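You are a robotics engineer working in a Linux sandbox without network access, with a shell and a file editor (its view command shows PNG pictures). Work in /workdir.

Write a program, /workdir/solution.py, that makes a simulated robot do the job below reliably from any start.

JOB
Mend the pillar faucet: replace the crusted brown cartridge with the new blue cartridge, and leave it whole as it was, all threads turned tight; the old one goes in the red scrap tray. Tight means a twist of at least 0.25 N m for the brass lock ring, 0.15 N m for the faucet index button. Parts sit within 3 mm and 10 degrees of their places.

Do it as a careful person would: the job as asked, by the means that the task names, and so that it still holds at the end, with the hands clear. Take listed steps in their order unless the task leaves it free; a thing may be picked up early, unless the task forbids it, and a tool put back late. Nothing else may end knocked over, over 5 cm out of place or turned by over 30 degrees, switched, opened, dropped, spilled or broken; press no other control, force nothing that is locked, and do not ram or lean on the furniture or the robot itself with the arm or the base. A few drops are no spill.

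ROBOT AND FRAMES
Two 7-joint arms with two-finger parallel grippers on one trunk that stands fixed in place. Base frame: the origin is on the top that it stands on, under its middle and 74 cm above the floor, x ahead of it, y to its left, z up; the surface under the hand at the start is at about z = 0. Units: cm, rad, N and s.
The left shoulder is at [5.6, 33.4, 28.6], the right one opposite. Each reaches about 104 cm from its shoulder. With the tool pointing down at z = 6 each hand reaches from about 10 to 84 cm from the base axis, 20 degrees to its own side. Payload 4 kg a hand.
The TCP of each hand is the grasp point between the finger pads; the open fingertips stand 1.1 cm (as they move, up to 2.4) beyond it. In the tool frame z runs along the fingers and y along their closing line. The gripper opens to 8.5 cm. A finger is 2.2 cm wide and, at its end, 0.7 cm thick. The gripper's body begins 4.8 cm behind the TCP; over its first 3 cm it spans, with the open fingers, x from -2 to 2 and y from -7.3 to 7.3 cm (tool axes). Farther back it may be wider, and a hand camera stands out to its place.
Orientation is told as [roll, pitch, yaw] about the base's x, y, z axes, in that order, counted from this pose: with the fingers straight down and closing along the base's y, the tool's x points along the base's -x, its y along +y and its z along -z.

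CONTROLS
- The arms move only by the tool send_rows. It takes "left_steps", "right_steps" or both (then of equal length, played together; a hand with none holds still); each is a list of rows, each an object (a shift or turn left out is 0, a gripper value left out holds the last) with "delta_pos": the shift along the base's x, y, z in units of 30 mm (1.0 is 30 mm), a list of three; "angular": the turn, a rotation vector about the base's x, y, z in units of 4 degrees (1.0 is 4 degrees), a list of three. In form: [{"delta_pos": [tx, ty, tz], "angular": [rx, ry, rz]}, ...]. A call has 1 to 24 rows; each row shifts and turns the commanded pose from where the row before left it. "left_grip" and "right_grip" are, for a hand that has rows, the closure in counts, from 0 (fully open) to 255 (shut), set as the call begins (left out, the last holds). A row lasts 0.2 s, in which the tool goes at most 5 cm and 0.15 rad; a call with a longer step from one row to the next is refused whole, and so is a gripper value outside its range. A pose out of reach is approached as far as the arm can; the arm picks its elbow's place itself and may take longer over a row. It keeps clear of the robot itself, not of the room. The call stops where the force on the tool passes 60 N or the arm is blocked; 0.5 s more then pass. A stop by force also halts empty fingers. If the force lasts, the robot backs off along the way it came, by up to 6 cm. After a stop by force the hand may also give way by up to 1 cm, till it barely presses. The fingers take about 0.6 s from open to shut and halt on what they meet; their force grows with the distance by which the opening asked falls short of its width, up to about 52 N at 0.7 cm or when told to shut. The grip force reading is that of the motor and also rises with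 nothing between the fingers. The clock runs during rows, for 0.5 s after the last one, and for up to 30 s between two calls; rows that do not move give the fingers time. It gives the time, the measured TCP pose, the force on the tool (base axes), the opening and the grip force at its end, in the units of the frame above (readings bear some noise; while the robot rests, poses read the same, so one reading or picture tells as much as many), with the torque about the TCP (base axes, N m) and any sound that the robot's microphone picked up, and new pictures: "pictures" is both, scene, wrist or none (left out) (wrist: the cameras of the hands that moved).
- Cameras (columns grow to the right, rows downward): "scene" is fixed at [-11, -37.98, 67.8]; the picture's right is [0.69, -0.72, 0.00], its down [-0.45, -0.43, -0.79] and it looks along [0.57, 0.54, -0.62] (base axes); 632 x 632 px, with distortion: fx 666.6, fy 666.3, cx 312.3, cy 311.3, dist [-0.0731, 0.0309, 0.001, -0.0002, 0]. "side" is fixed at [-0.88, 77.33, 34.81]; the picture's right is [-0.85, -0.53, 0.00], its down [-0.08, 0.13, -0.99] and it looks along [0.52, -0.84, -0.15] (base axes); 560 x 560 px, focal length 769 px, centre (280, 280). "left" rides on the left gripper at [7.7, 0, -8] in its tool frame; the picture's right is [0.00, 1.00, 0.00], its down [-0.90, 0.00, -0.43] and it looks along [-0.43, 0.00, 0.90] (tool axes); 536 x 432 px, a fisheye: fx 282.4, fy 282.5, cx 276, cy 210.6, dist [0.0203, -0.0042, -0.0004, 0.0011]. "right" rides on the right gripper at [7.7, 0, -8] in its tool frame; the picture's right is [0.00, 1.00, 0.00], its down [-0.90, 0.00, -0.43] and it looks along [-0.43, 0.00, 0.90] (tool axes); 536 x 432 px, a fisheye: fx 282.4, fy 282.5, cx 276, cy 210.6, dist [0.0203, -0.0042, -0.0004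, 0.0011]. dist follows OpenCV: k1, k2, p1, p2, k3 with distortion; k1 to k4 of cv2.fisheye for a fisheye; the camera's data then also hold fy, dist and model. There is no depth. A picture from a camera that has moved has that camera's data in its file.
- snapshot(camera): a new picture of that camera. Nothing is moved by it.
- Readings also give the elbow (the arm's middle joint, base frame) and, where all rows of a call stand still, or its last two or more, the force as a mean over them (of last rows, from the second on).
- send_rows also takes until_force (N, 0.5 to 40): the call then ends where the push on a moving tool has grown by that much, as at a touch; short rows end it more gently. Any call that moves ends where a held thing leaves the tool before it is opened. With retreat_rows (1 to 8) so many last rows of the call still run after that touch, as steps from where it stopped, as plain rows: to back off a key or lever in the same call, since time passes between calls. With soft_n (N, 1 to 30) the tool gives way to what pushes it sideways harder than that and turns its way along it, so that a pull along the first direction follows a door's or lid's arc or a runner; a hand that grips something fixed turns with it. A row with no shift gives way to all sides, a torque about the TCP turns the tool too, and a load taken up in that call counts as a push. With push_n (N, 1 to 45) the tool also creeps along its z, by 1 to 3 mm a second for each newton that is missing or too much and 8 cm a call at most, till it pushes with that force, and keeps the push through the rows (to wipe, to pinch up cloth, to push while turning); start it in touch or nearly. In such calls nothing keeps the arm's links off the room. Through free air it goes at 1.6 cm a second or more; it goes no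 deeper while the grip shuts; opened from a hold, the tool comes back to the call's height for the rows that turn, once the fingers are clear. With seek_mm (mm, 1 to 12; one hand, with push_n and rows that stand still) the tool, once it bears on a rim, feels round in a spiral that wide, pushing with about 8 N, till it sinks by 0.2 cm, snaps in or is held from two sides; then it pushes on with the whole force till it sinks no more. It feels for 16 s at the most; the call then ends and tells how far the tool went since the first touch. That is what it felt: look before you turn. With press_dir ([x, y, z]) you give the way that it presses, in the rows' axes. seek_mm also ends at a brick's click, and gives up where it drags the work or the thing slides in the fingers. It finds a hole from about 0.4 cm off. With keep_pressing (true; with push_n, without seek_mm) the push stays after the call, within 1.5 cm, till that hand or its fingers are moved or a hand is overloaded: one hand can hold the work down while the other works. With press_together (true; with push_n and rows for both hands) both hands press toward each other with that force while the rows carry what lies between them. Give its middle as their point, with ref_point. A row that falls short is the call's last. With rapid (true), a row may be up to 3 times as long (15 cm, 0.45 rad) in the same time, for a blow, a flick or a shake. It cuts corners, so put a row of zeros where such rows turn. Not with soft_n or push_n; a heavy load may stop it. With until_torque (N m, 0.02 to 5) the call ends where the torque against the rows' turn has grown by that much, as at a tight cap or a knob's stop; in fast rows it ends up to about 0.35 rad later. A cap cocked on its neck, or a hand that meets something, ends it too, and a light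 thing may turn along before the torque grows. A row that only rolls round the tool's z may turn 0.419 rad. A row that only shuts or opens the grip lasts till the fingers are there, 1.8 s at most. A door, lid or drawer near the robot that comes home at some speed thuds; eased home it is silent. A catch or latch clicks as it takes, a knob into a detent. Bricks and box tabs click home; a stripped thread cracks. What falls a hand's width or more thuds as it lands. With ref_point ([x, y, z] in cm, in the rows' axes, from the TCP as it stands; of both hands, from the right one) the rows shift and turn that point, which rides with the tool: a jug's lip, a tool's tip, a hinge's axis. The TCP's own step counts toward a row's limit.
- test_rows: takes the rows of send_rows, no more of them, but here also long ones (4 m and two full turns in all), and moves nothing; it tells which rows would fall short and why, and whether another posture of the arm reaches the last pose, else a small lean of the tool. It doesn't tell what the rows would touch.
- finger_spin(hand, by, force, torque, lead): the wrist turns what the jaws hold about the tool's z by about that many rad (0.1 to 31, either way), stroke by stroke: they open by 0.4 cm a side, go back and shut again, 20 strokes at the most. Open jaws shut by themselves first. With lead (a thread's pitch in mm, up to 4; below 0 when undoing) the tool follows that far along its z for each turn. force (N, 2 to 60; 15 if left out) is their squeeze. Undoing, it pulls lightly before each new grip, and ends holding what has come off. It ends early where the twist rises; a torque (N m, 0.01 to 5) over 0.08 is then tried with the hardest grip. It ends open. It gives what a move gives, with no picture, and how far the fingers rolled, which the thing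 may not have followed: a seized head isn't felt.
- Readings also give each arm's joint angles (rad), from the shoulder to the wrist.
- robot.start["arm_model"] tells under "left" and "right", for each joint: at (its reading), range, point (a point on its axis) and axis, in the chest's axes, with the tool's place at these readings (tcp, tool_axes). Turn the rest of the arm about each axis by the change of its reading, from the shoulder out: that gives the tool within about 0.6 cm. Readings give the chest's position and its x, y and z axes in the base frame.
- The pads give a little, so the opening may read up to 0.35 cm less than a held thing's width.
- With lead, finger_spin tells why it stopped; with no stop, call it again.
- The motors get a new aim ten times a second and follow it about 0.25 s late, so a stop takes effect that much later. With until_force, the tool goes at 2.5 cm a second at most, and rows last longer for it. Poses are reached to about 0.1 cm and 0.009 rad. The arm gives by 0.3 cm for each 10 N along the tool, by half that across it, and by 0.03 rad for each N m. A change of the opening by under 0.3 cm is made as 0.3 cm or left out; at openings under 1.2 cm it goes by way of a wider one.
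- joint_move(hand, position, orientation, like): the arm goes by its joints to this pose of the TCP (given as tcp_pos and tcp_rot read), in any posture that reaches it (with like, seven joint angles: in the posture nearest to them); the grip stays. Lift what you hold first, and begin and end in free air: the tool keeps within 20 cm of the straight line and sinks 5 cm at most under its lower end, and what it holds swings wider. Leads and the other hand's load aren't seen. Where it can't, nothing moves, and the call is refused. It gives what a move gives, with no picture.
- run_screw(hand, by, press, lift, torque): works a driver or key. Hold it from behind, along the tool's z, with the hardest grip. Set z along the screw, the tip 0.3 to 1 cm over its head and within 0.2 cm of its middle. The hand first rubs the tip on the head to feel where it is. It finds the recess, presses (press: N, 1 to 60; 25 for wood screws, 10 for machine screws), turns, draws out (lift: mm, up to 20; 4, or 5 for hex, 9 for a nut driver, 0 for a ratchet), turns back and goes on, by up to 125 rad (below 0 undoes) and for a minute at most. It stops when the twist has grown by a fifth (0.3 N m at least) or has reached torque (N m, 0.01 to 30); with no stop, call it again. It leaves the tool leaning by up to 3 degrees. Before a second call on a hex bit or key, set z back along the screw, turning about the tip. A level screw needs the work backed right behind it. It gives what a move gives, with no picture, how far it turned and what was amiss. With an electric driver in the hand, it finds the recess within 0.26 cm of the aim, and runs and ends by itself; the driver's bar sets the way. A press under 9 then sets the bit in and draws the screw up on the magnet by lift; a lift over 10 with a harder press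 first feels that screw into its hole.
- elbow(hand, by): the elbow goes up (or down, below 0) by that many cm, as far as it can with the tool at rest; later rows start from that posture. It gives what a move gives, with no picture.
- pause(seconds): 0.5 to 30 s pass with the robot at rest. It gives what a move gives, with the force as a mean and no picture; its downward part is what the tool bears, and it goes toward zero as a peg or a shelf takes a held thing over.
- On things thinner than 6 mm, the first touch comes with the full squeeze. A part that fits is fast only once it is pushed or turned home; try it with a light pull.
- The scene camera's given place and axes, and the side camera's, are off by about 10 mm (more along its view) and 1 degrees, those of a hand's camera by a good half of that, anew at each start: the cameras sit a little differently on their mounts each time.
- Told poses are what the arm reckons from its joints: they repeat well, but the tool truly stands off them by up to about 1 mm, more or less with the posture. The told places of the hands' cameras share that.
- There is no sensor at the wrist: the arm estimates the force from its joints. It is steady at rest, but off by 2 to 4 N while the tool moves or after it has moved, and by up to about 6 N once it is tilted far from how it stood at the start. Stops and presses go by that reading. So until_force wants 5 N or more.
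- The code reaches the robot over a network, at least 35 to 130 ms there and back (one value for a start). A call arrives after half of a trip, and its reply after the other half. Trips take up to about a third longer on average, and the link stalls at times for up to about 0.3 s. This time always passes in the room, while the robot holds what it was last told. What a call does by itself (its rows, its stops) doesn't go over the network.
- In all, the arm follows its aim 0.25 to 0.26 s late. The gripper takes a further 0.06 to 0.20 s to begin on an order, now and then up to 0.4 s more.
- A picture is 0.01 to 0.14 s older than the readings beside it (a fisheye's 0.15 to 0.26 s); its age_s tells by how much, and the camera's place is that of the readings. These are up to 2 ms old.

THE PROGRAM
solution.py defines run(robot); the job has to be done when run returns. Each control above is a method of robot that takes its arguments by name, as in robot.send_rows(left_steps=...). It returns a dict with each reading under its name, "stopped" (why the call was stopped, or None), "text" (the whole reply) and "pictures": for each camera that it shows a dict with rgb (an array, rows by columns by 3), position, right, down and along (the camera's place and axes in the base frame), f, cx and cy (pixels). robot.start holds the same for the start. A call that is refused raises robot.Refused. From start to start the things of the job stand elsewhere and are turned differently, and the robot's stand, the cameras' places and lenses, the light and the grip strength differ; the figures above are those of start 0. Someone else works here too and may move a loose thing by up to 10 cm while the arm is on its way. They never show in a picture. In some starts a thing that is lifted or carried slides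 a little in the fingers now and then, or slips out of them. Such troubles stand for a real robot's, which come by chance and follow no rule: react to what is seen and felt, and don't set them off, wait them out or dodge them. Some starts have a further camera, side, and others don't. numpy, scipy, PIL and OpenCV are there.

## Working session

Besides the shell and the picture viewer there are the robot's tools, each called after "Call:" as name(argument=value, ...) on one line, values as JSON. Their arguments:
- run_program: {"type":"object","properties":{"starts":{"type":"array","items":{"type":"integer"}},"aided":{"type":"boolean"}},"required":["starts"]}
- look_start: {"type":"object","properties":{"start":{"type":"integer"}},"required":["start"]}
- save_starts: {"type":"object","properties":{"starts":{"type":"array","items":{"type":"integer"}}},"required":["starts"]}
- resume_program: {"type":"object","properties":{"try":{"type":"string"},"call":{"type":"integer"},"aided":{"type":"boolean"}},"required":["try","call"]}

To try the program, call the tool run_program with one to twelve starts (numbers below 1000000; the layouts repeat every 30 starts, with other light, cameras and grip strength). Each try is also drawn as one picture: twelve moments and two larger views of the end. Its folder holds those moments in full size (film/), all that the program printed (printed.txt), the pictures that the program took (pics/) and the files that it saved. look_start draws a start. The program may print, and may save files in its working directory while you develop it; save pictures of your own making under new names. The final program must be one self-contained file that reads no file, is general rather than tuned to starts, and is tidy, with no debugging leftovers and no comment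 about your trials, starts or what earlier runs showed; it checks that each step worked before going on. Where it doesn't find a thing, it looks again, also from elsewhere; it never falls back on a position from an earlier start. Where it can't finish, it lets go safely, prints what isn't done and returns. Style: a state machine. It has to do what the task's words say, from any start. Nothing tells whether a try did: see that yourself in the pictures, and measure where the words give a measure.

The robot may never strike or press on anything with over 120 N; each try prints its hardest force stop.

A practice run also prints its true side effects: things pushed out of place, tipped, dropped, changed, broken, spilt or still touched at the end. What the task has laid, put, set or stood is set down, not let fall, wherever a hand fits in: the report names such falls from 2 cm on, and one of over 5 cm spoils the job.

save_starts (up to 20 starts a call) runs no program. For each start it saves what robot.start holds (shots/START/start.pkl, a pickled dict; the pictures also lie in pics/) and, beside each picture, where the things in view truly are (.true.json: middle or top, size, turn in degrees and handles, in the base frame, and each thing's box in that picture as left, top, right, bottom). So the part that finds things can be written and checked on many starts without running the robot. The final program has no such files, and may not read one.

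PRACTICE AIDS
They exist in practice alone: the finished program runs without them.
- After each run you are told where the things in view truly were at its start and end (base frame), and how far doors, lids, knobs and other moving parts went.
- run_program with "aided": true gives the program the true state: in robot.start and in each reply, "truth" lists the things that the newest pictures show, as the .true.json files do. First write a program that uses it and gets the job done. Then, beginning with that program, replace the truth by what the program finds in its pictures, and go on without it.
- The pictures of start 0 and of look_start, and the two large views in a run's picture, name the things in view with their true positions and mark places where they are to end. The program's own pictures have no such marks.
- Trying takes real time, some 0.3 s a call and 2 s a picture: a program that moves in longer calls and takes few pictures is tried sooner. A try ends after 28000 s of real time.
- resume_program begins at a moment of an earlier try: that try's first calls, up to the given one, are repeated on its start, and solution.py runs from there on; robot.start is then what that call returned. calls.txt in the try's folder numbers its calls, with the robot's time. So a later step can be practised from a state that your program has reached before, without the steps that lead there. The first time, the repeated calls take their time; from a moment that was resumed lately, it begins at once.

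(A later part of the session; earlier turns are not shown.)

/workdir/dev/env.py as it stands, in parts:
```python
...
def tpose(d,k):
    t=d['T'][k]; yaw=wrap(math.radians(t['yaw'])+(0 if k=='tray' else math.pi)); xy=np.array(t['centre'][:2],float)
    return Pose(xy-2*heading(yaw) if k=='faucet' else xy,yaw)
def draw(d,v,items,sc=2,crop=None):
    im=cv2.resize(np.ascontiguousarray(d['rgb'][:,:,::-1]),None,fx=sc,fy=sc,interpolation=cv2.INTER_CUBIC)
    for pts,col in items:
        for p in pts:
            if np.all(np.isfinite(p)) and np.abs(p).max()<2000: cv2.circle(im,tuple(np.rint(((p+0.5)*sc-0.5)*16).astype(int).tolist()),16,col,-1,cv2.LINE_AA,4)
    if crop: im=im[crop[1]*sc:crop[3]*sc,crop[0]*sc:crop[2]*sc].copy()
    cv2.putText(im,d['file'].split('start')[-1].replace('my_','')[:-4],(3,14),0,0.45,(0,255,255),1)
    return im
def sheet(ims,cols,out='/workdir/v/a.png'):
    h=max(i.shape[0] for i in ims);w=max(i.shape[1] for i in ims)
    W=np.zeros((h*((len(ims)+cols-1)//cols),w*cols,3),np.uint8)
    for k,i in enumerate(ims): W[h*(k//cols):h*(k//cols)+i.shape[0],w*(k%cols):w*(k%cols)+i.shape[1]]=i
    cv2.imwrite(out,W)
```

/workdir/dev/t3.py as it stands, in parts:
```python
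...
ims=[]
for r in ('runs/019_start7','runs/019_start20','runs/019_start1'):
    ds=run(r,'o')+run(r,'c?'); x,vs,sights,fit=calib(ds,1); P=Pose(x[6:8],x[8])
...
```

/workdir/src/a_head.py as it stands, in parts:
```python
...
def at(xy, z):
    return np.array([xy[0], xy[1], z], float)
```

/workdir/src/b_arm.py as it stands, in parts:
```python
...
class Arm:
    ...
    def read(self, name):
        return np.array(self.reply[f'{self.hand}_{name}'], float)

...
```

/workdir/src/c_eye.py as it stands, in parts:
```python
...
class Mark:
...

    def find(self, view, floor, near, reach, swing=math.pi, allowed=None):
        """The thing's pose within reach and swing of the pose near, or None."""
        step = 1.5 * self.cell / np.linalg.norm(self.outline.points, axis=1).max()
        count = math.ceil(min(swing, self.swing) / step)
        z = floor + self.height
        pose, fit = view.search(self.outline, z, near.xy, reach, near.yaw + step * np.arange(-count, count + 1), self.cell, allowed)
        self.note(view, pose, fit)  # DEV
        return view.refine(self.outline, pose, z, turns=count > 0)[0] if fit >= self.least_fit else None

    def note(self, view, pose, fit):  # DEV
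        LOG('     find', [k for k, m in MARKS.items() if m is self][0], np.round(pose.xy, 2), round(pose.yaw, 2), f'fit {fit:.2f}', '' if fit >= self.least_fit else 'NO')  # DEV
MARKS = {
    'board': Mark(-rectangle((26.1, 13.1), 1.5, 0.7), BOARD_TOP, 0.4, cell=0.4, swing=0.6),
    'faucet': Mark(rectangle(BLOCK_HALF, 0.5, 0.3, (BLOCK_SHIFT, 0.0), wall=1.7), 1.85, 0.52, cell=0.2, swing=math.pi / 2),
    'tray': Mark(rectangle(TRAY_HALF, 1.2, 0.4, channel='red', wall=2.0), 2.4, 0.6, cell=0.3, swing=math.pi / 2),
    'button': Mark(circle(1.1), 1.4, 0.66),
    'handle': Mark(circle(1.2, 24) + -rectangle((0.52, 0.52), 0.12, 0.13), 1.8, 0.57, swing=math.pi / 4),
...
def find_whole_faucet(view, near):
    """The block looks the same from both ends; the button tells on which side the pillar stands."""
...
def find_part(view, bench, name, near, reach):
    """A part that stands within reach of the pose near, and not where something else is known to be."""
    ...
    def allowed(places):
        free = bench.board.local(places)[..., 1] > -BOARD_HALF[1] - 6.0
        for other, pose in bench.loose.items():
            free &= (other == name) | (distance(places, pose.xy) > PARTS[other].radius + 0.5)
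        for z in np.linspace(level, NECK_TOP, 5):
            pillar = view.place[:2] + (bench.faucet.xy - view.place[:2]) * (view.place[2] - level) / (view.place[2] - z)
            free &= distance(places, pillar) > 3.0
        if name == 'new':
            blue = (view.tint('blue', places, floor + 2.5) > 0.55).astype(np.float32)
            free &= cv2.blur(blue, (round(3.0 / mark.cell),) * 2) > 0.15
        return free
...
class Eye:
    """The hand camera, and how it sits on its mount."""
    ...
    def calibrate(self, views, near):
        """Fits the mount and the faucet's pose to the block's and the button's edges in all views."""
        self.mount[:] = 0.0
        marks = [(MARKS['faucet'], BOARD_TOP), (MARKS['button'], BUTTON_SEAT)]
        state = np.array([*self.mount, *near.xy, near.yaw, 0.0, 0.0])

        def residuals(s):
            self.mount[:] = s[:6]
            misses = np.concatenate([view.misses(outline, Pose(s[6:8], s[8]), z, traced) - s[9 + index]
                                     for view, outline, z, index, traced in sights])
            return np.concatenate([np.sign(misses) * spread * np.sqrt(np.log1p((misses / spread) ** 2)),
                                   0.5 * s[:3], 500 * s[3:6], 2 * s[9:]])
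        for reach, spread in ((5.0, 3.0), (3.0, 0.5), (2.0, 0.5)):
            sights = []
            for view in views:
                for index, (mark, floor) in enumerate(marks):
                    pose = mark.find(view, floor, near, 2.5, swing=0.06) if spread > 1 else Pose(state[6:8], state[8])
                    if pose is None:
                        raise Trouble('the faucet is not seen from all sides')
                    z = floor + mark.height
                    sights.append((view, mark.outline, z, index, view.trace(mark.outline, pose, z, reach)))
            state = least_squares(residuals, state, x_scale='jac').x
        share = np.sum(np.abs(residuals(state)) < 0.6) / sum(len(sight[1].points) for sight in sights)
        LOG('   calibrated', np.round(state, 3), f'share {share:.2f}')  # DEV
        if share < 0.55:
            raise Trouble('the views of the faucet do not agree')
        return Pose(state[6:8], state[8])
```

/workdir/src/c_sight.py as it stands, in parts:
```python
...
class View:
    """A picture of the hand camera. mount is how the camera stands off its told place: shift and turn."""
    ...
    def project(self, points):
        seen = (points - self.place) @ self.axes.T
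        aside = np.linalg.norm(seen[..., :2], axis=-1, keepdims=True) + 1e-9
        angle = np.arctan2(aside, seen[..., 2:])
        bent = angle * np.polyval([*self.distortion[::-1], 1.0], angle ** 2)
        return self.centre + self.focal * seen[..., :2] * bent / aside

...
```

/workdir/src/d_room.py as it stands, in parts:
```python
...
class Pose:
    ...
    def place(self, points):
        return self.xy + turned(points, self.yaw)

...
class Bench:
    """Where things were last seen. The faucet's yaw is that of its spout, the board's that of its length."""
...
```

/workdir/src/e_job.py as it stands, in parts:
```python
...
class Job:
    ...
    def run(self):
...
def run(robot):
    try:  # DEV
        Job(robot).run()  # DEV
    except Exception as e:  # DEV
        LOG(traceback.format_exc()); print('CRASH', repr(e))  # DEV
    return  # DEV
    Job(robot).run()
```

```bash
cd /workdir && cat src/e_job.py
```

```text
# ---------------------------------------------------------------------------- job

HELPER_REST = (36.0, 60.0, 36.0)
WORK_POSTURE = (0.91, 0.4, -0.22, 1.32, 0.09, 1.43, 2.01)
LOOKOUTS = [((29.0, 8.0, 32.0), 0.0), ((33.0, -6.0, 30.0), -0.6), ((31.0, 20.0, 30.0), 0.3), ((27.0, 6.0, 32.0), -2.6)]
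STROKE = 2.0
GRIP_ANGLES = {'handle': math.pi / 4 + np.arange(4) * math.pi / 2, 'new': np.arange(4) * math.pi / 2}
MOST_TROUBLES = 12


class State(Enum):
    SURVEY = auto()     # find the faucet, calibrate the camera on it, find the other things
    TAKE_OFF = auto()   # unscrew or pull the part off the faucet
    PUT_AWAY = auto()   # stand the held part on the board, the old cartridge in the tray
    PICK = auto()       # find the loose part and take it
    PLACE = auto()      # lower the held part onto the faucet
    FASTEN = auto()     # screw or press it home and check that
    RECOVER = auto()    # after trouble: get the hand free and see where the part is
    FINISH = auto()
    GIVE_UP = auto()


class Job:
    """The state machine. Each state's method returns the next state; trouble leads to RECOVER."""

    def __init__(self, robot):
        self.arm, self.helper = Arm(robot, 'right'), Arm(robot, 'left')
        self.eye, self.bench = Eye(self.arm), Bench()
        self.to_take_off = ['button', 'handle', 'shroud', 'ring', 'old']
        self.to_fit = ['new', 'ring', 'shroud', 'handle', 'button']
        self.loosened = set()           # threaded parts that may sit on the faucet without being screwed on
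        self.held_yaw = 0.0             # of the hand against the held part
        self.held_offset = np.zeros(3)  # of the TCP from the held part's foot
        self.troubles = []              # (state, trouble)

    def run(self):
        handlers = {State.SURVEY: self.survey, State.TAKE_OFF: self.take_off, State.PUT_AWAY: self.put_away,
                    State.PICK: self.pick, State.PLACE: self.place, State.FASTEN: self.fasten,
                    State.RECOVER: self.recover, State.FINISH: self.finish, State.GIVE_UP: self.give_up}
        state = State.SURVEY
        while state:
            self.eye.tag = f'{state.name.lower()}_{self.name}'; LOG('==', self.eye.tag)  # DEV
            try:
                state = handlers[state]()
            except Trouble as trouble:
                LOG('!!', state.name, self.name, trouble); print('!!', state.name, self.name, trouble)  # DEV
                self.troubles.append((state, trouble))
                state = State.RECOVER if len(self.troubles) < MOST_TROUBLES else State.GIVE_UP

    @property
    def name(self):
        """The part in hand or next in turn."""
        return next(iter(self.to_take_off + self.to_fit), None)

    @property
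    def part(self):
        return PARTS[self.name]

    def next_part(self):
        (self.to_take_off or self.to_fit).pop(0)
        return State.TAKE_OFF if self.to_take_off else State.PICK if self.to_fit else State.FINISH

    # ------------------------------------------------------------------------ moving and looking

    def travel(self, target, yaw, lean=UPRIGHT, opening=None):
        """Goes up, over and down; near the robot or the leaflet it turns the hand over the board's middle."""
        arm = self.arm
        if distance(arm.aim, target) > 2.0 or abs(yaw - arm.yaw) > 0.2:
            level = max(TRAVEL_HEIGHT, target[2])
            if arm.aim[2] < level - 0.1:
                arm.reach(at(arm.aim, level))
            if not self.bench.way_is_clear(Pose(arm.aim[:2], arm.yaw), Pose(target[:2], yaw)):
                arm.reach(at(self.bench.board.xy, level))
                arm.reach(arm.aim, yaw, lean)
            arm.reach(at(target, level), yaw, lean, opening)
            if target[2] >= level:
                return
        arm.reach(target, yaw, lean, opening)

    def lookouts(self):
        """Views of the whole bench, each from another place."""
        for place, yaw in LOOKOUTS:
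            self.arm.reach(at(self.arm.aim, max(self.arm.aim[2], TRAVEL_HEIGHT)))
            self.arm.reach(place, yaw, UPRIGHT)
            yield self.eye.look()

    def look_for(self, what, find, views=()):
        """The first pose that find gives, from these views and then from the lookouts."""
        for source in (views, self.lookouts()):
            for view in source:
                pose = find(view)
                if pose:
                    return pose
        raise Trouble(f'the {what} is not to be seen')

    def find_tray(self, view):
        return MARKS['tray'].find(view, BOARD_TOP, Pose(view.place[:2]), 30.0)

    def find_loose(self, view, name):
        last = self.bench.loose.get(name) or Pose(view.place[:2])
        return (find_part(view, self.bench, name, last, 1.5) or find_part(view, self.bench, name, last, 13.0)
                or find_part(view, self.bench, name, Pose(view.place[:2], last.yaw), 30.0))

    def keep_track(self, view):
        """Takes in where the things that stand in the hand's way are now."""
        bench = self.bench
        bench.tray = MARKS['tray'].find(view, BOARD_TOP, bench.tray, 12.0, swing=0.7) or bench.tray
        if 'old' not in self.to_take_off:
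            bench.loose['old'] = bench.tray
        if 'new' in bench.loose:
            bench.loose['new'] = find_part(view, bench, 'new', bench.loose['new'], 12.0) or bench.loose['new']

    def over_faucet(self, turn=None, opening=None):
        """Brings the hand over the pillar and measures the faucet anew. turn: of the hand against the spout."""
        bench, mark = self.bench, MARKS['faucet']

        def yaw():
            middle = free_yaw(bench.faucet.xy)
            return middle if turn is None else middle + wrap(bench.faucet.yaw + turn - middle)
        for _ in range(4):
            last = bench.faucet
            self.travel(at(last.xy, TRAVEL_HEIGHT), yaw(), opening=opening)
            view = self.eye.look()
            bench.faucet = (mark.find(view, BOARD_TOP, last, 1.0, swing=0.06)
                            or self.look_for('faucet', lambda seen: mark.find(seen, BOARD_TOP, last, 14.0, swing=1.0), [view]))
            LOG('   faucet', np.round(bench.faucet.xy, 2), round(math.degrees(bench.faucet.yaw) - 180, 1))  # DEV
            if distance(bench.faucet.xy, self.arm.aim) < 1.0 and abs(bench.faucet.yaw - last.yaw) < 0.1:
                return bench.faucet.xy, yaw()
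        raise Trouble('the faucet does not stay in its place')

    def lower_to(self, target, yaw=None):
        if not self.arm.move(target, yaw, step=2.0):
            raise Trouble('the way down is blocked')
        self.arm.settle(target)

    def seize(self):
        if not self.arm.seize(self.part.width):
            raise Trouble(f'the fingers did not close on the {self.part.label}')

    # ------------------------------------------------------------------------ taking apart

    def survey(self):
        arm, bench = self.arm, self.bench
        if not self.helper.move(HELPER_REST):
            raise Trouble('the left hand does not get out of the way')
        arm.take_posture(*LOOKOUTS[0], WORK_POSTURE)
        views = []

        def find_faucet(view):
            views[:] = [view]
            return find_whole_faucet(view, arm.pos[:2])
        faucet = self.look_for('faucet', find_faucet)
        for turn in (2.2, 0.75, -0.75, -2.2):
            arm.reach(at(faucet.xy, TRAVEL_HEIGHT), free_yaw(faucet.xy) + turn)
            views.append(self.eye.look())
        bench.faucet = self.eye.calibrate(views, faucet)
        bench.board = self.look_for('board', lambda view: MARKS['board'].find(view, 0.0, Pose(faucet.xy, math.pi / 2), 22.0), views[:1])
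        bench.tray = self.look_for('tray', self.find_tray, views)
        bench.loose['new'] = self.look_for('new cartridge', lambda view: self.find_loose(view, 'new'), views)
        return State.TAKE_OFF

    def take_off(self):
        arm, part = self.arm, self.part
        turn = None
        if not part.pitch:
            turn = min(GRIP_ANGLES.get(self.name, ALL_YAWS), key=lambda angle: abs(wrap(self.bench.faucet.yaw + angle + 0.6)))
        xy, yaw = self.over_faucet(turn, part.opening)
        height = part.seat + part.hold
        self.lower_to(at(xy, height + 1.5), yaw)
        if arm.touch_down(height, force=10.0, step=0.5) and arm.pos[2] > height + 0.4:
            raise Trouble(f'the fingers do not get round the {part.label}')
        self.seize()
        if part.pitch:
            self.unscrew()
        else:
            self.pull_off()
        self.held_yaw, self.held_offset = arm.yaw - self.bench.faucet.yaw, part.hold * UP
        if not arm.move(at(arm.aim, TRAVEL_HEIGHT), step=1.5):
            raise Trouble(f'the {part.label} does not come up')
        return State.PUT_AWAY

    def unscrew(self):
        """Turns in strokes, following the thread, until a light pull lifts the part."""
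        arm, part = self.arm, self.part
        middle, done = arm.yaw, 0.0
        free_height = part.seat + part.hold + THREAD_TURNS * part.pitch + 0.05
        arm.move(yaw=middle + 0.24, step=0.06, rest=2)
        while done < 2 * math.pi * (THREAD_TURNS + 2.5):
            stroke = middle + STROKE - arm.yaw
            climb = np.clip(free_height - arm.aim[2], 0.0, part.pitch * stroke / (2 * math.pi))
            start = arm.yaw
            arm.move(arm.aim + climb * UP, middle + STROKE)
            done += arm.yaw - start
            if done > 2 * math.pi * THREAD_TURNS + 0.3 or self.name in self.loosened:
                before = arm.push
                self.loosened.add(self.name)
                arm.rise(0.4, step=0.2, rest=2)
                if before - arm.push < 6.0:
                    return
                self.loosened.discard(self.name)
                arm.rise(-0.4)
            arm.set_fingers(part.width + 1.1)
            arm.move(yaw=middle - STROKE)
            self.seize()
        raise Trouble(f'the {part.label} does not come off')

    def pull_off(self):
        """Pulls slowly until the part is out of its fit; if the load stays, the block has come along."""
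        arm = self.arm
        start, unloaded = arm.aim, arm.push
        for _ in range({'handle': 2, 'shroud': 6}.get(self.name, 10)):
            arm.rise(0.3, step=0.1, rest=2)
        if unloaded - arm.push > 10.0:
            arm.move(start, step=0.15)
            raise Trouble(f'the {self.part.label} is stuck')

    def put_away(self):
        arm, bench, name, part = self.arm, self.bench, self.name, self.part
        leaning = np.any(arm.lean)
        yaws = [arm.yaw] if leaning else ALL_YAWS
        for _ in range(4):
            xy = bench.tray.xy if name == 'old' else bench.free_spot(name, yaws)
            floor = bench.floor(xy)
            yaw = arm.yaw if leaning else bench.best_yaw(xy, floor + part.hold, yaws, part.opening, name)
            target = at(xy, floor) + self.held_offset
            self.travel(at(target, TRAVEL_HEIGHT), yaw, arm.lean)
            view = self.eye.look()
            if name == 'old':
                bench.tray = self.look_for('tray', self.find_tray, [view])
            self.keep_track(view)
            if distance(bench.tray.xy, arm.aim) < 1.0 if name == 'old' else bench.spot_scores(xy, name, [yaw]) > -np.inf:
                break
        else:
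            raise Trouble(f'the place for the {part.label} does not stay free')
        arm.reach(target + 1.3 * UP)
        if not arm.touch_down(target[2] - 0.8):
            raise Trouble(f'there is nothing under the {part.label}')
        arm.set_fingers(part.opening)
        bench.loose[name] = Pose(xy, arm.yaw - self.held_yaw)
        arm.move(at(arm.aim, floor + part.height + 4.0), step=2.0)
        self.eye.look()  # DEV
        return self.next_part() if self.to_take_off else State.PICK

    # ------------------------------------------------------------------------ putting together

    def pick(self):
        arm, bench, name, part = self.arm, self.bench, self.name, self.part
        view = self.look_down_on(bench.loose[name].xy)
        self.keep_track(view)
        pose = bench.loose[name] = self.look_for(part.label, lambda seen: self.find_loose(seen, name), [view])
        if np.any(lean_to_reach(pose.xy)):
            return self.fetch(pose)
        floor = bench.floor(pose.xy)
        hover = floor + part.height + 4.0
        if name == 'new':
            pose = self.study_cartridge(pose, hover)
        angles = GRIP_ANGLES.get(name, ALL_YAWS)
        if not part.pitch:
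            angles = [angle for angle in angles if within_range(bench.faucet.xy, [bench.faucet.yaw + angle])]
        yaw = bench.best_yaw(pose.xy, floor + part.hold, pose.yaw + np.array(angles), part.opening, name)
        self.travel(at(pose.xy, hover), yaw, opening=part.opening)
        seen = self.confirm(self.eye.look(), pose)
        self.held_yaw, self.held_offset = yaw - pose.yaw, part.hold * UP
        self.close_in(at(seen.xy, floor), seen.yaw + self.held_yaw)
        self.seize()
        self.lift()
        return State.PUT_AWAY if self.to_take_off else State.PLACE

    def look_down_on(self, xy):
        lean = lean_to_reach(xy)
        yaw = free_yaw(xy) if np.any(lean) else self.bench.best_yaw(xy, TRAVEL_HEIGHT, ALL_YAWS, 8.5)
        self.travel(at(xy, TRAVEL_HEIGHT), yaw, lean, self.part.opening)
        return self.eye.look()

    def confirm(self, view, pose):
        """The loose part's exact pose, from close by."""
        seen = find_part(view, self.bench, self.name, pose, 1.5)
        if seen is None:
            raise Trouble(f'the {self.part.label} is no longer where it was')
        self.bench.loose[self.name] = seen
        LOG('   seen', self.name, np.round(seen.xy, 2), round(math.degrees(seen.yaw) - 180, 1))  # DEV
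        return seen

    def study_cartridge(self, pose, hover):
        """Looks at the new cartridge from the sides that there is room on, to learn how it is turned."""
        options = [yaw for yaw in within_range(pose.xy, np.arange(24) * math.pi / 12)
                   if self.bench.clearance(pose.xy, hover, yaw, self.part.opening, 'new') > 0.5]
        if not options:
            raise Trouble('there is no room round the new cartridge')
        yaws = [min(options, key=lambda yaw: abs(yaw - self.arm.yaw))]
        for _ in range(4):
            apart = [min(abs(wrap(yaw - taken)) for taken in yaws) for yaw in options]
            if max(apart) > 0.7:
                yaws.append(options[int(np.argmax(apart))])
        views, places = [], []
        for yaw in sorted(yaws, reverse=True):
            self.travel(at(pose.xy, hover), yaw)
            views.append(self.eye.look())
            places.append(self.confirm(views[-1], pose).xy)
        xy = np.mean(places, axis=0)
        yaw = cartridge_yaw(views, xy, self.bench.floor(xy))
        if yaw is None or distance(places, xy).max() > 0.5:
            raise Trouble('it is not clear how the new cartridge is turned')
        return Pose(xy, yaw)

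    def fetch(self, pose):
        """Takes a far part with a leaning hand, to stand it nearer; a cartridge is taken by its round collar."""
        grip = PARTS['old'] if self.name == 'new' else self.part
        floor, yaw, lean = self.bench.floor(pose.xy), free_yaw(pose.xy), lean_to_reach(pose.xy)
        tips = (grip.hold - TCP_TO_TIPS + FINGER_HALF_WIDTH * np.linalg.norm(lean)) * UP
        self.held_yaw, self.held_offset = yaw - pose.yaw, tips - TCP_TO_TIPS * tool_axes(yaw, lean)[:, 2]
        self.travel(at(pose.xy + self.held_offset[:2], floor + grip.height + 4.0), yaw, lean, grip.opening)
        self.close_in(at(self.confirm(self.eye.look(), pose).xy, floor), yaw)
        if not self.arm.seize(grip.width, tolerance=2.2 if self.name == 'handle' else 0.3):
            raise Trouble(f'the fingers did not close on the {self.part.label}')
        self.lift()
        return State.PUT_AWAY

    def close_in(self, foot, yaw):
        target = foot + self.held_offset
        self.arm.move(at(target, self.arm.aim[2]), yaw)
        self.lower_to(target + 0.7 * UP)
        if self.arm.touch_down(target[2], force=10.0, step=0.35) and self.arm.pos[2] > target[2] + 0.4:
            raise Trouble(f'the fingers do not get round the {self.part.label}')

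    def lift(self):
        del self.bench.loose[self.name]
        self.arm.rise(3.0, step=1.0)

    def place(self):
        arm, name, part = self.arm, self.name, self.part
        xy, yaw = self.over_faucet(None if part.pitch else self.held_yaw)
        self.lower_to(at(xy, (NECK_TOP if name == 'new' else STUD_TOP) + part.hold + 0.8), yaw)
        rests = part.seat + part.hold + {'new': 2.3, 'shroud': 0.15}.get(name, THREAD_TURNS * part.pitch)
        slack = 0.25 if name == 'button' else 0.7
        self.loosened.add(name)
        arm.touch_down(rests - 0.6, force=10.0 if name == 'shroud' else 7.0)
        LOG('   rests', name, round(arm.pos[2] - rests, 2))  # DEV
        if arm.pos[2] > rests + slack:
            self.eye.look()  # DEV
            arm.play([STILL] * 3, push_n=12, seek_mm=5)
            arm.aim_at_measured()
            if arm.pos[2] > rests + slack:
                raise Trouble(f'the {part.label} does not go on')
        self.eye.look()  # DEV
        if name == 'new':
            arm.touch_down(part.seat + part.hold - 0.6, force=36.0)
            arm.move(at(arm.aim, arm.pos[2]))
            if arm.pos[2] > part.seat + part.hold + 1.2:
                raise Trouble('the new cartridge does not go in')
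        return State.FASTEN

    def fasten(self):
        arm, name, part = self.arm, self.name, self.part
        if part.pitch:
            self.screw_on()
        arm.set_fingers(part.opening)
        proud = self.feel_top()
        if name in ('new', 'shroud') or (name == 'handle' and proud > 0.15):
            self.press()
            proud = self.feel_top()
        arm.move(at(arm.aim, TRAVEL_HEIGHT), step=2.0)
        self.eye.look()  # DEV
        if not -0.4 < proud < 0.24:
            raise Trouble(f'the {part.label} is not seated')
        return self.next_part()

    def feel_top(self):
        """Touches the part's upper face with the fingertips and tells how far it stands over its place."""
        arm, part = self.arm, self.part
        home = part.seat + part.face + TCP_TO_TIPS
        arm.move(at(arm.aim, home + 1.5), step=2.0)
        if abs(arm.width - part.straddle) > 0.3:
            arm.set_fingers(part.straddle)
        arm.touch_down(home - 0.7, step=0.12)
        LOG('   proud', self.name, round(arm.pos[2] - home, 2))  # DEV
        return arm.pos[2] - home

    def press(self):
        """Presses harder and harder with the fingertips, until the part snaps in or takes a firm push."""
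        arm = self.arm
        arm.sounds = ''
        for _ in range(14):
            if not arm.rise(-0.3, rest=2) or 'snap' in arm.sounds or arm.push > 46.0:
                return

    def screw_on(self):
        """Runs the part down its thread with a light grip, then tightens it with a hard one."""
        arm, part = self.arm, self.part
        middle, whole = arm.yaw, 2 * math.pi * THREAD_TURNS
        left = whole
        self.loosened.discard(self.name)

        def height():
            return part.seat + part.hold + part.pitch * left / (2 * math.pi)
        while left > 1.0:
            arm.set_fingers(part.width - 0.35)
            start = arm.yaw
            by = min(left - 0.9, start - (middle - STROKE))
            if not arm.move(arm.aim - part.pitch * by / (2 * math.pi) * UP, start - by) and start - arm.yaw < 0.2:
                raise Trouble(f'the {part.label} does not turn')
            left -= start - arm.yaw
            arm.set_fingers(part.width + 1.1)
            if abs(arm.aim[2] - height()) > 0.15:
                arm.move(at(arm.aim, height()))
            arm.move(yaw=middle + (STROKE if left > 1.0 else 1.0))
        for _ in range(8):
            if self.tighten(middle - 1.0) > 0.8 * part.twist:
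                return
            arm.move(yaw=middle + 1.0)
        raise Trouble(f'the {part.label} does not get tight')

    def tighten(self, last_yaw):
        """One hard stroke. Tells the twist at its end: how far the torque falls as the fingers open."""
        arm, part = self.arm, self.part
        self.seize()
        arm.rest()
        zero = arm.twist
        row = (-part.pitch * 0.07 / (2 * math.pi) * UP, -0.07 * UP)
        arm.play([row] * int((arm.yaw - last_yaw) / 0.07), until_torque=0.22)
        arm.aim_at_measured()
        arm.move(rest=2)
        for _ in range(8):
            if arm.twist - zero > part.twist + 0.04:
                break
            arm.move(yaw=arm.yaw - 0.04, rest=2)
        loaded = arm.twist
        arm.set_fingers(part.width + 1.1)
        arm.rest()
        LOG('   twist', self.name, round(loaded - arm.twist, 2))  # DEV
        return loaded - arm.twist

    # ------------------------------------------------------------------------ trouble and end

    def recover(self):
        arm, bench = self.arm, self.bench
        failed, trouble = next(entry for entry in reversed(self.troubles) if entry[0] is not State.RECOVER)
        if failed is State.SURVEY:
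            arm.move(at(arm.aim, max(arm.aim[2], 28.0)))
            return State.SURVEY
        if failed is State.FINISH:
            return State.FINISH
        name, part = self.name, self.part
        at_faucet = distance(arm.pos, bench.faucet.xy) < 2.5
        self.eye.look()  # DEV
        if arm.holding and failed in (State.PICK, State.PLACE, State.PUT_AWAY):
            arm.move(at(arm.aim, max(arm.aim[2], TRAVEL_HEIGHT)), step=0.3 if at_faucet else 2.0)
            return State.PUT_AWAY
        if arm.pos[2] > part.seat + part.face + TCP_TO_TIPS - 0.5 or arm.width > part.straddle + 0.3:
            arm.set_fingers(part.opening)
        if failed is not State.FASTEN and name not in bench.loose:
            bench.loose[name] = Pose(arm.pos[:2], arm.yaw - self.held_yaw)
        arm.move(at(arm.aim, max(arm.aim[2], TRAVEL_HEIGHT)), step=1.5)
        if at_faucet and failed is not State.PICK:
            seen = None
            if name in bench.loose and name != 'old':
                try:
                    seen = self.look_for(part.label, lambda view: self.find_loose(view, name), [self.eye.look()])
                except Trouble:
                    pass
            if seen is None:
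                bench.loose.pop(name, None)
                return State.TAKE_OFF
            bench.loose[name] = seen
        return State.PICK if name != 'old' else State.GIVE_UP

    def finish(self):
        self.travel(at(self.bench.faucet.xy, 30.0), -0.3, opening=8.5)
        self.eye.look()  # DEV

    def give_up(self):
        arm = self.arm
        try:
            if arm.holding:
                arm.touch_down(2.0, step=0.5)
            arm.set_fingers(min(arm.width + 1.5, 8.5))
            arm.move(at(arm.aim, max(arm.aim[2], 28.0)), step=1.5)
            self.eye.look()  # DEV
        except Trouble as trouble:
            print(f'The hand may not be clear: {trouble}.')
        undone = ([f'take off the {PARTS[name].label}' for name in self.to_take_off]
                  + [f'fit the {PARTS[name].label}' for name in self.to_fit])
        print(f'Stopped because {self.troubles[-1][1]}. Not done: {", ".join(undone) or "move the hand away"}.')


def run(robot):
    try:  # DEV
        Job(robot).run()  # DEV
    except Exception as e:  # DEV
        LOG(traceback.format_exc()); print('CRASH', repr(e))  # DEV
    return  # DEV
    Job(robot).run()
```

```bash
cd /workdir && cat dev/t8.py && cat dev/env.py && cat dev/data.py && cat build.sh && ls runs | tail -30
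```

```text
from env import *
import time
class A: pass
for r in sorted(glob.glob('runs/020_start*')+glob.glob('runs/019_start*'),key=lambda r:int(r.split('start')[1])):
    ds=run(r,'00[0-4]*') if '020' in r else run(r,'o')+run(r,'c?')
    t0=time.time(); L=[]; import env; env.LOG=lambda *a: L.append(' '.join(map(str,a)))
    eye=Eye(None); vs=[View(d,eye.mount) for d in ds]
    f=find_whole_faucet(vs[0],ds[0]['tcp'][:2]); b=Bench(); b.faucet=eye.calibrate(vs,f); sh=L[-1][-10:]
    b.board=MARKS['board'].find(vs[0],0.0,Pose(f.xy,np.pi/2),22.); b.tray=MARKS['tray'].find(vs[0],0.8,Pose(vs[0].place[:2]),30.)
    n=find_part(vs[0],b,'new',Pose(vs[0].place[:2]),30.)
    fits=[l.split('fit')[1].strip() for l in L[-3:]]
    o=''
    if '020' in r:
        dd=[d for d in run(r,'*_new') if d['tag'] in('round_new','pick_new')]
    else: dd=run(r,'n?')
    if dd:
        v2=[View(d,eye.mount) for d in dd]; ps=[find_part(v,b,'new',n,1.5) for v in v2]
        y=cartridge_yaw(v2,np.mean([p.xy for p in ps if p],0),0.8); t=tpose(dd[0],'new')
        o=(None if y is None else round(math.degrees(wrap(y-t.yaw))), max(map(int,re.findall(r'\d+',L[-1]))), [round(math.degrees(wrap(bearing(v.place[:2]-t.xy)-t.yaw-np.pi/2))) for v in v2])
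    print(r[5:],sh,*[np.round(p.xy-tpose(ds[0],k).xy,1) if p else None for k,p in (('faucet',b.faucet),('board',b.board),('tray',b.tray),('new',n))],fits,o,f'{time.time()-t0:.1f}s')
import sys,os; sys.path.insert(0,'/workdir/dev')
from data import *
src=''.join(open('/workdir/src/'+f).read() for f in ('a_head.py','b_arm.py','d_room.py','c_sight.py','c_eye.py') if os.path.exists('/workdir/src/'+f))
exec(compile(src,'sol','exec'))
LOG=lambda *a: None
def tpose(d,k):
    t=d['T'][k]; yaw=wrap(math.radians(t['yaw'])+(0 if k=='tray' else math.pi)); xy=np.array(t['centre'][:2],float)
    return Pose(xy-2*heading(yaw) if k=='faucet' else xy,yaw)
def draw(d,v,items,sc=2,crop=None):
    im=cv2.resize(np.ascontiguousarray(d['rgb'][:,:,::-1]),None,fx=sc,fy=sc,interpolation=cv2.INTER_CUBIC)
    for pts,col in items:
        for p in pts:
            if np.all(np.isfinite(p)) and np.abs(p).max()<2000: cv2.circle(im,tuple(np.rint(((p+0.5)*sc-0.5)*16).astype(int).tolist()),16,col,-1,cv2.LINE_AA,4)
    if crop: im=im[crop[1]*sc:crop[3]*sc,crop[0]*sc:crop[2]*sc].copy()
    cv2.putText(im,d['file'].split('start')[-1].replace('my_','')[:-4],(3,14),0,0.45,(0,255,255),1)
    return im
def sheet(ims,cols,out='/workdir/v/a.png'):
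    h=max(i.shape[0] for i in ims);w=max(i.shape[1] for i in ims)
    W=np.zeros((h*((len(ims)+cols-1)//cols),w*cols,3),np.uint8)
    for k,i in enumerate(ims): W[h*(k//cols):h*(k//cols)+i.shape[0],w*(k%cols):w*(k%cols)+i.shape[1]]=i
    cv2.imwrite(out,W)
import pickle,glob,sys,numpy as np,re,math,os
NAMES = {'button': 'faucet index button', 'handle': 'cross handle', 'shroud': 'faucet bell shroud', 'ring': 'brass lock ring',
         'old': 'crusted brown cartridge', 'new': 'new blue cartridge', 'tray': 'red scrap tray', 'board': 'grey work board',
         'faucet': 'pillar faucet on its stone block'}
def truths(tr): return {k:t for k,n in NAMES.items() for t in (tr or []) if t['name']==n and 'centre' in t}
def load(f):
    d=pickle.load(open(f,'rb')); d['T']=truths(d.get('truth')); d['file']=f; d['tag']=re.sub(r'.*my_(\d+_)?','',f)[:-4]; return d
def run(r,pat='*'): return [load(f) for f in sorted(glob.glob(f'{r}/my_{pat}.pkl'))]
#!/bin/sh
cd /workdir
cat src/a_head.py src/b_arm.py src/d_room.py src/c_sight.py src/c_eye.py src/e_job.py > solution.py
python -c "import ast;ast.parse(open('solution.py').read())"
018_start1
018_start11
018_start13
018_start14
018_start15
018_start19
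018_start20
018_start21
018_start3
018_start4
018_start7
018_start8
019_start1
019_start11
019_start13
019_start14
019_start19
019_start20
019_start21
019_start3
019_start7
019_start8
020_start1
020_start13
020_start14
020_start2
020_start20
020_start3
020_start7
020_start8
```

```bash
cd /workdir && python - <<'E'
import re
p='src/c_eye.py'; s=open(p).read()
s=s.replace("> 0.55).astype(np.float32)","> 0.45).astype(np.float32)").replace("(round(3.0 / mark.cell),) * 2) > 0.15","(round(3.0 / mark.cell),) * 2) > 0.05")
open(p,'w').write(s)
E
cd /workdir && time python dev/t8.py
```

```text
020_start1 share 0.88 [0.1 0. ] [-0.1  0.1] [-0.2  0. ] [ 0.  -1.4] ['0.73', '0.90', '0.75'] (-3, 13, [-37, 85, 177]) 2.2s
019_start1 share 0.92 [0.1 0. ] [-0.   0.1] [-0.1  0. ] [ 0.  -1.4] ['0.76', '0.91', '0.74'] (None, 2, [129, 87]) 2.3s
020_start2 share 0.82 [-0.1  0. ] [-0.1  0.1] [-0.2  0. ] [-0.1 -0. ] ['0.77', '0.91', '0.81'] (7, 15, [34, 157, -177]) 2.4s
020_start3 share 0.77 [-0.  0.] [-0.2  0.1] [-0.4  0.1] [-0.1  0. ] ['0.78', '0.90', '0.77'] (8, 5, [58, -179, -176]) 2.2s
019_start3 share 0.88 [-0.  0.] [-0.1  0.1] [-0.2  0.1] [ 0.1 -0.1] ['0.72', '0.91', '0.77'] (None, 0, [-133, -177]) 2.4s
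020_start7 share 0.75 [-0.  0.] [-0.2  0.1] [-0.3 -0. ] [-0.1  0.1] ['0.78', '0.90', '0.91'] (-11, 9, [-76, 44, -1]) 2.4s
019_start7 share 0.81 [0.  0.1] [-0.2  0.1] [-0.3 -0. ] [-0.1  0.1] ['0.78', '0.90', '0.91'] (None, 1, [92, 88]) 2.3s
020_start8 share 0.78 [-0.  -0.1] [-0.  -0.1] [-0.  -0.1] [ 0.1 -0.2] ['0.74', '0.90', '0.67'] (None, 0, [-98]) 2.2s
019_start8 share 0.79 [-0.  -0.1] [-0.2 -0. ] [-0.2 -0. ] [-0.1 -0.2] ['0.67', '0.91', '0.69'] (None, 3, [-3, -3]) 2.3s
019_start11 share 0.88 [-0.1  0.1] [-0.1  0.2] [-0.3  0.2] [ 0.4 -0.1] ['0.72', '0.91', '0.66'] (None, 0, [155, 154]) 2.2s
020_start13 share 0.84 [-0.1  0. ] [-0.1  0.2] [-0.1  0.1] [0. 0.] ['0.63', '0.89', '0.89'] (None, 3, [66, -176]) 2.4s
019_start13 share 0.91 [-0.  0.] [-0.   0.2] [-0.1  0.1] [0. 0.] ['0.64', '0.89', '0.89'] (None, 0, [-132, 177]) 2.2s
020_start14 share 0.86 [-0.  -0.1] [-0.1 -0.1] [-0.2 -0.1] [-0.1 -0.2] ['0.77', '0.84', '0.89'] (-12, 7, [-39, 82, 87]) 2.4s
019_start14 share 0.86 [-0.  -0.1] [-0.1 -0.1] [-0.2 -0.2] [-0.1 -0.2] ['0.78', '0.87', '0.89'] (None, 0, [135, 87]) 2.2s
019_start19 share 0.91 [-0.   0.1] [-0.1  0.1] [-0.1  0.1] [-0.8 -1.6] ['0.69', '0.90', '0.78'] (None, 0, [-111, -178]) 2.3s
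020_start20 share 0.71 [-0.1 -0. ] [-0.1  0. ] [-0.3  0. ] [0.1 0.1] ['0.73', '0.90', '0.91'] (-14, 14, [-160, -42, -94]) 3.2s
019_start20 share 0.87 [-0. -0.] [-0.1  0.1] [-0.3  0.1] [0.1 0.1] ['0.74', '0.90', '0.90'] (1, 16, [3, -3]) 2.1sTraceback (most recent call last):
  File "/workdir/dev/t8.py", line 8, in <module>
    f=find_whole_faucet(vs[0],ds[0]['tcp'][:2]); b=Bench(); b.faucet=eye.calibrate(vs,f); sh=L[-1][-10:]
                                                                     ~~~~~~~~~~~~~^^^^^^
  File "sol", line 669, in calibrate
env.Trouble: the faucet is not seen from all sides

real	0m41.074s
user	0m46.163s
sys	0m0.762s
```

```bash
cd /workdir && cat > dev/t9.py <<'E'
from env import *
import env
env.LOG=print
ims=[]
for r in ['runs/019_start21','runs/019_start1','runs/019_start19']:
    ds=run(r,'o')+run(r,'c?'); print(r,len(ds))
    eye=Eye(None); vs=[View(d,eye.mount) for d in ds]
    f=find_whole_faucet(vs[0],ds[0]['tcp'][:2]); b=Bench()
    print(f, tpose(ds[0],'faucet'))
    try: b.faucet=eye.calibrate(vs,f)
    except Trouble as t:
        print(t)
        for d,v in zip(ds,vs): ims.append(draw(d,v,[],1))
        continue
    b.board=MARKS['board'].find(vs[0],0.0,Pose(f.xy,np.pi/2),22.)
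    n=find_part(vs[0],b,'new',Pose(vs[0].place[:2]),30.); t=tpose(ds[0],'new'); v=vs[0]
    m=MARKS['new']; c=v.project(at(t.xy,4.0)).astype(int)
    ims.append(draw(ds[0],v,[(v.project(m.outline.at(n,5.8,v.place)[0]),(0,0,255)),(v.project(m.outline.at(t,5.8,v.place)[0]),(0,255,0))],5,(max(c[0]-50,0),max(c[1]-42,0),c[0]+50,c[1]+42)))
sheet(ims,3)
E
python dev/t9.py
```

```text
runs/019_start21 5
     find faucet [26.76  7.63] 1.24 fit 0.73 
     find button [26.8   7.54] 1.23 fit 0.84 
Pose(xy=array([26.7976764 ,  7.63962708]), yaw=np.float64(1.2276676600229235)) Pose(xy=array([26.81595971,  7.12061476]), yaw=1.221730476396031)
     find faucet [26.8   7.64] 1.23 fit 0.74 
     find button [26.8   7.54] 1.23 fit 0.84 
     find faucet [26.8   7.44] 1.23 fit 0.49 NO
the faucet is not seen from all sides
runs/019_start1 5
     find faucet [26.77  8.26] 1.55 fit 0.81 
     find button [27.03  8.34] 1.54 fit 0.85 
Pose(xy=array([26.82737044,  8.33527499]), yaw=np.float64(1.5365020866562344)) Pose(xy=array([27.13020101,  8.90121835]), yaw=1.5358897417550104)
     find faucet [26.83  8.34] 1.54 fit 0.82 
     find button [27.03  8.34] 1.54 fit 0.85 
     find faucet [27.03  8.34] 1.54 fit 0.65 
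     find button [27.43  8.34] 1.54 fit 0.85 
     find faucet [26.63  8.94] 1.54 fit 0.69 
     find button [26.73  8.64] 1.54 fit 0.87 
     find faucet [27.03  9.54] 1.54 fit 0.62 
     find button [26.83  9.44] 1.54 fit 0.76 
     find faucet [27.83  9.14] 1.54 fit 0.73 
     find button [27.53  9.34] 1.54 fit 0.78 
   calibrated [ 4.7300e-01 -2.1900e-01  9.1400e-01  8.0000e-03 -4.0000e-03 -2.0000e-03
  2.7221e+01  8.9200e+00  1.5380e+00 -1.2900e-01 -7.3200e-01] share 0.92
     find board [32.03 12.34] 1.61 fit 0.76 
     find new [22.63 29.03] 0.0 fit 0.74 
runs/019_start19 5
     find faucet [22.76  7.45] 1.6 fit 0.86 
     find button [22.79  7.36] 1.59 fit 0.85 
Pose(xy=array([22.69172488,  7.46367207]), yaw=np.float64(1.5868305389903925)) Pose(xy=array([23.23490481,  6.80030461]), yaw=1.5882496193148397)
     find faucet [22.69  7.46] 1.59 fit 0.87 
     find button [22.79  7.36] 1.59 fit 0.85 
     find faucet [22.89  7.46] 1.59 fit 0.81 
     find button [22.89  7.26] 1.59 fit 0.87 
     find faucet [23.69  7.46] 1.59 fit 0.79 
     find button [23.59  7.26] 1.59 fit 0.85 
     find faucet [23.89  6.46] 1.59 fit 0.78 
     find button [23.59  6.56] 1.59 fit 0.83 
     find faucet [23.09  6.26] 1.59 fit 0.83 
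     find button [23.09  6.36] 1.59 fit 0.78 
   calibrated [-3.1500e-01  2.3400e-01  2.6700e-01  3.0000e-03  6.0000e-03  4.0000e-03
  2.3202e+01  6.8580e+00  1.5870e+00 -2.6100e-01 -6.5000e-01] share 0.91
     find board [27.89  8.66] 1.51 fit 0.69 
     find new [30.32 28.57] 0.0 fit 0.78 
```

View /workdir/v/a.png

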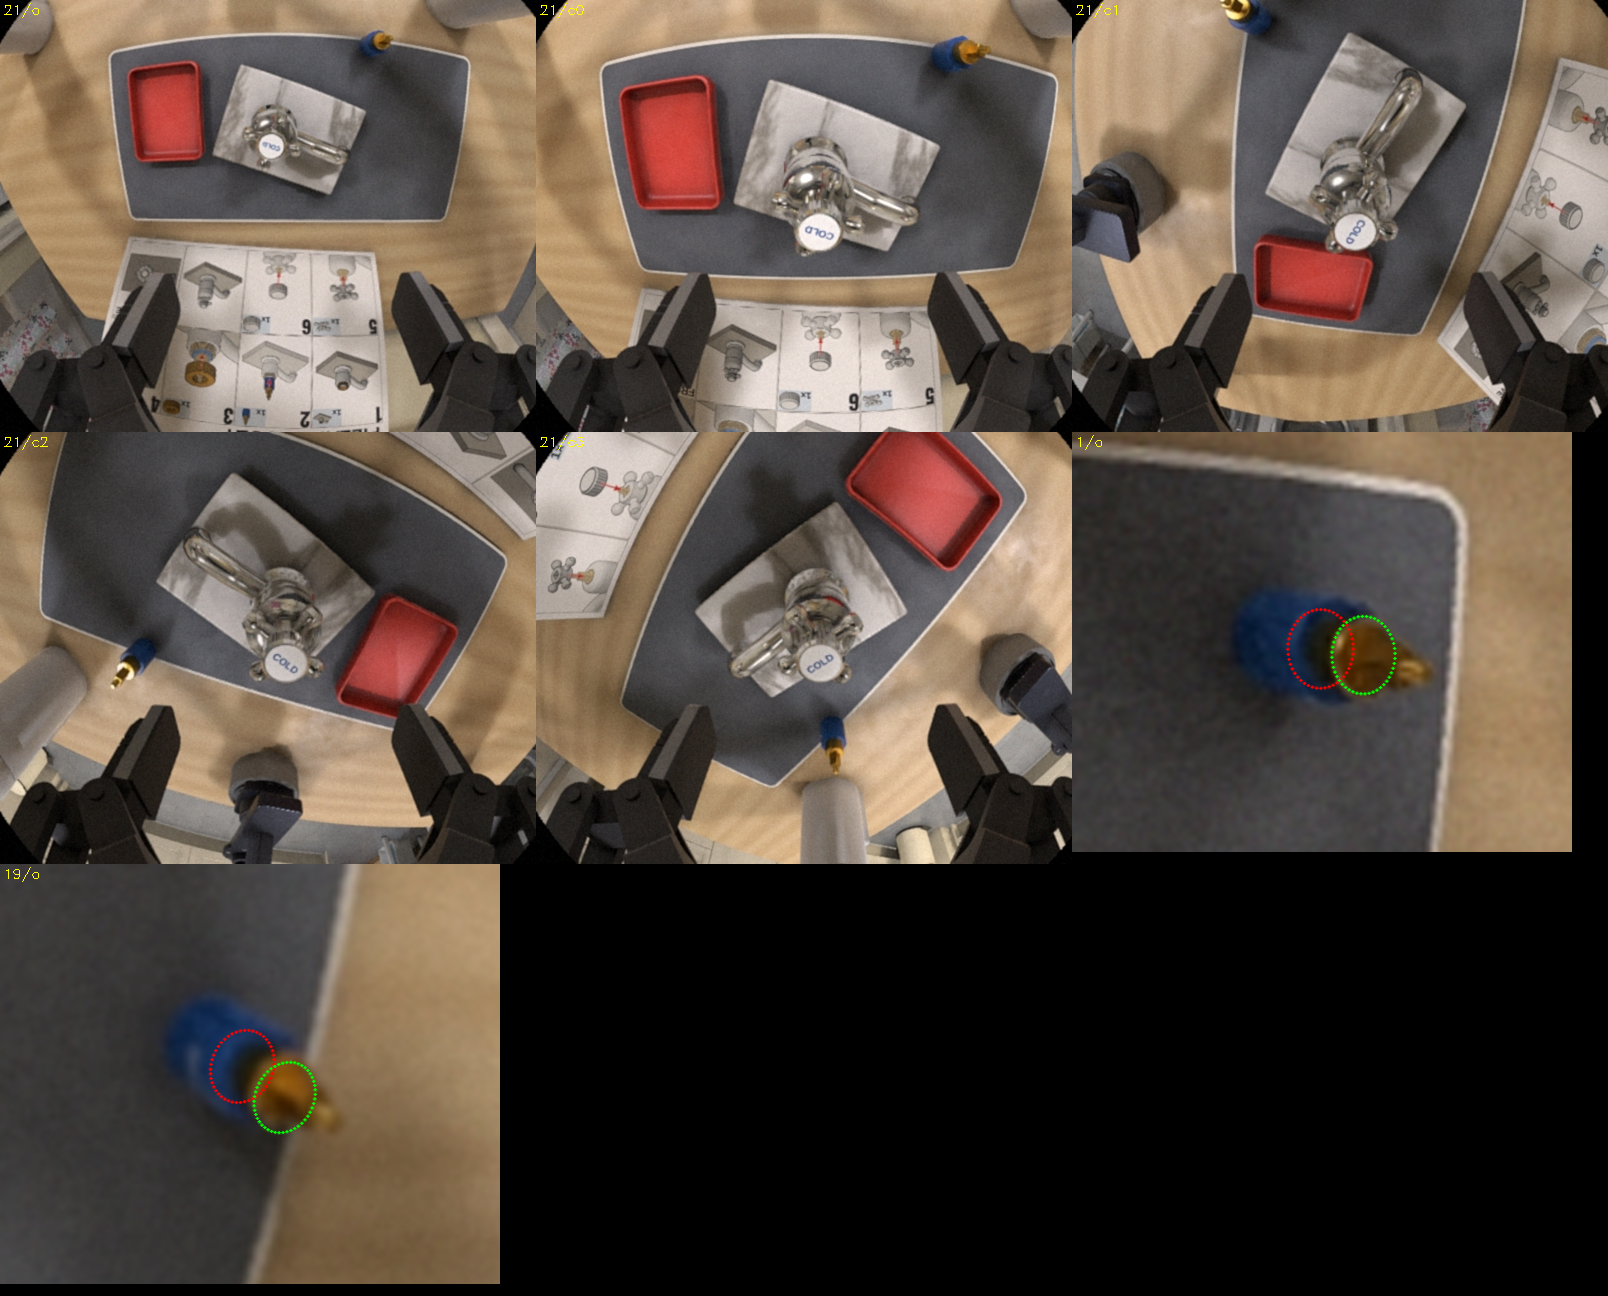

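```bash
cd /workdir && python - <<'E'
p='src/c_eye.py'; s=open(p).read()
s=s.replace('''    def find(self, view, floor, near, reach, swing=math.pi, allowed=None):
        """The thing's pose within reach and swing of the pose near, or None."""''','''    def find(self, view, floor, near, reach, swing=math.pi, allowed=None, slack=0.0):
        """The thing's pose within reach and swing of the pose near, or None."""''')
s=s.replace("if fit >= self.least_fit else None\n\n    def note","if fit >= self.least_fit - slack else None\n\n    def note")
s=s.replace("mark.find(view, floor, near, 2.5, swing=0.06) if spread","mark.find(view, floor, near, 2.5, swing=0.06, slack=0.2) if spread")
open(p,'w').write(s)
p='src/e_job.py'; s=open(p).read()
s=s.replace("return (find_part(view, self.bench, name, last, 1.5) or","return (find_part(view, self.bench, name, last, 2.5) or")
open(p,'w').write(s)
E
./build.sh && python dev/t8.py | tail -2
```

```text
019_start20 share 0.87 [-0. -0.] [-0.1  0.1] [-0.3  0.1] [0.1 0.1] ['0.74', '0.90', '0.90'] (1, 16, [3, -3]) 2.1s
019_start21 share 0.88 [0. 0.] [-0.  0.] [0.1 0. ] [ 0.4 -0.8] ['0.76', '0.90', '0.78'] (None, 1, [109, 94]) 2.1s
```

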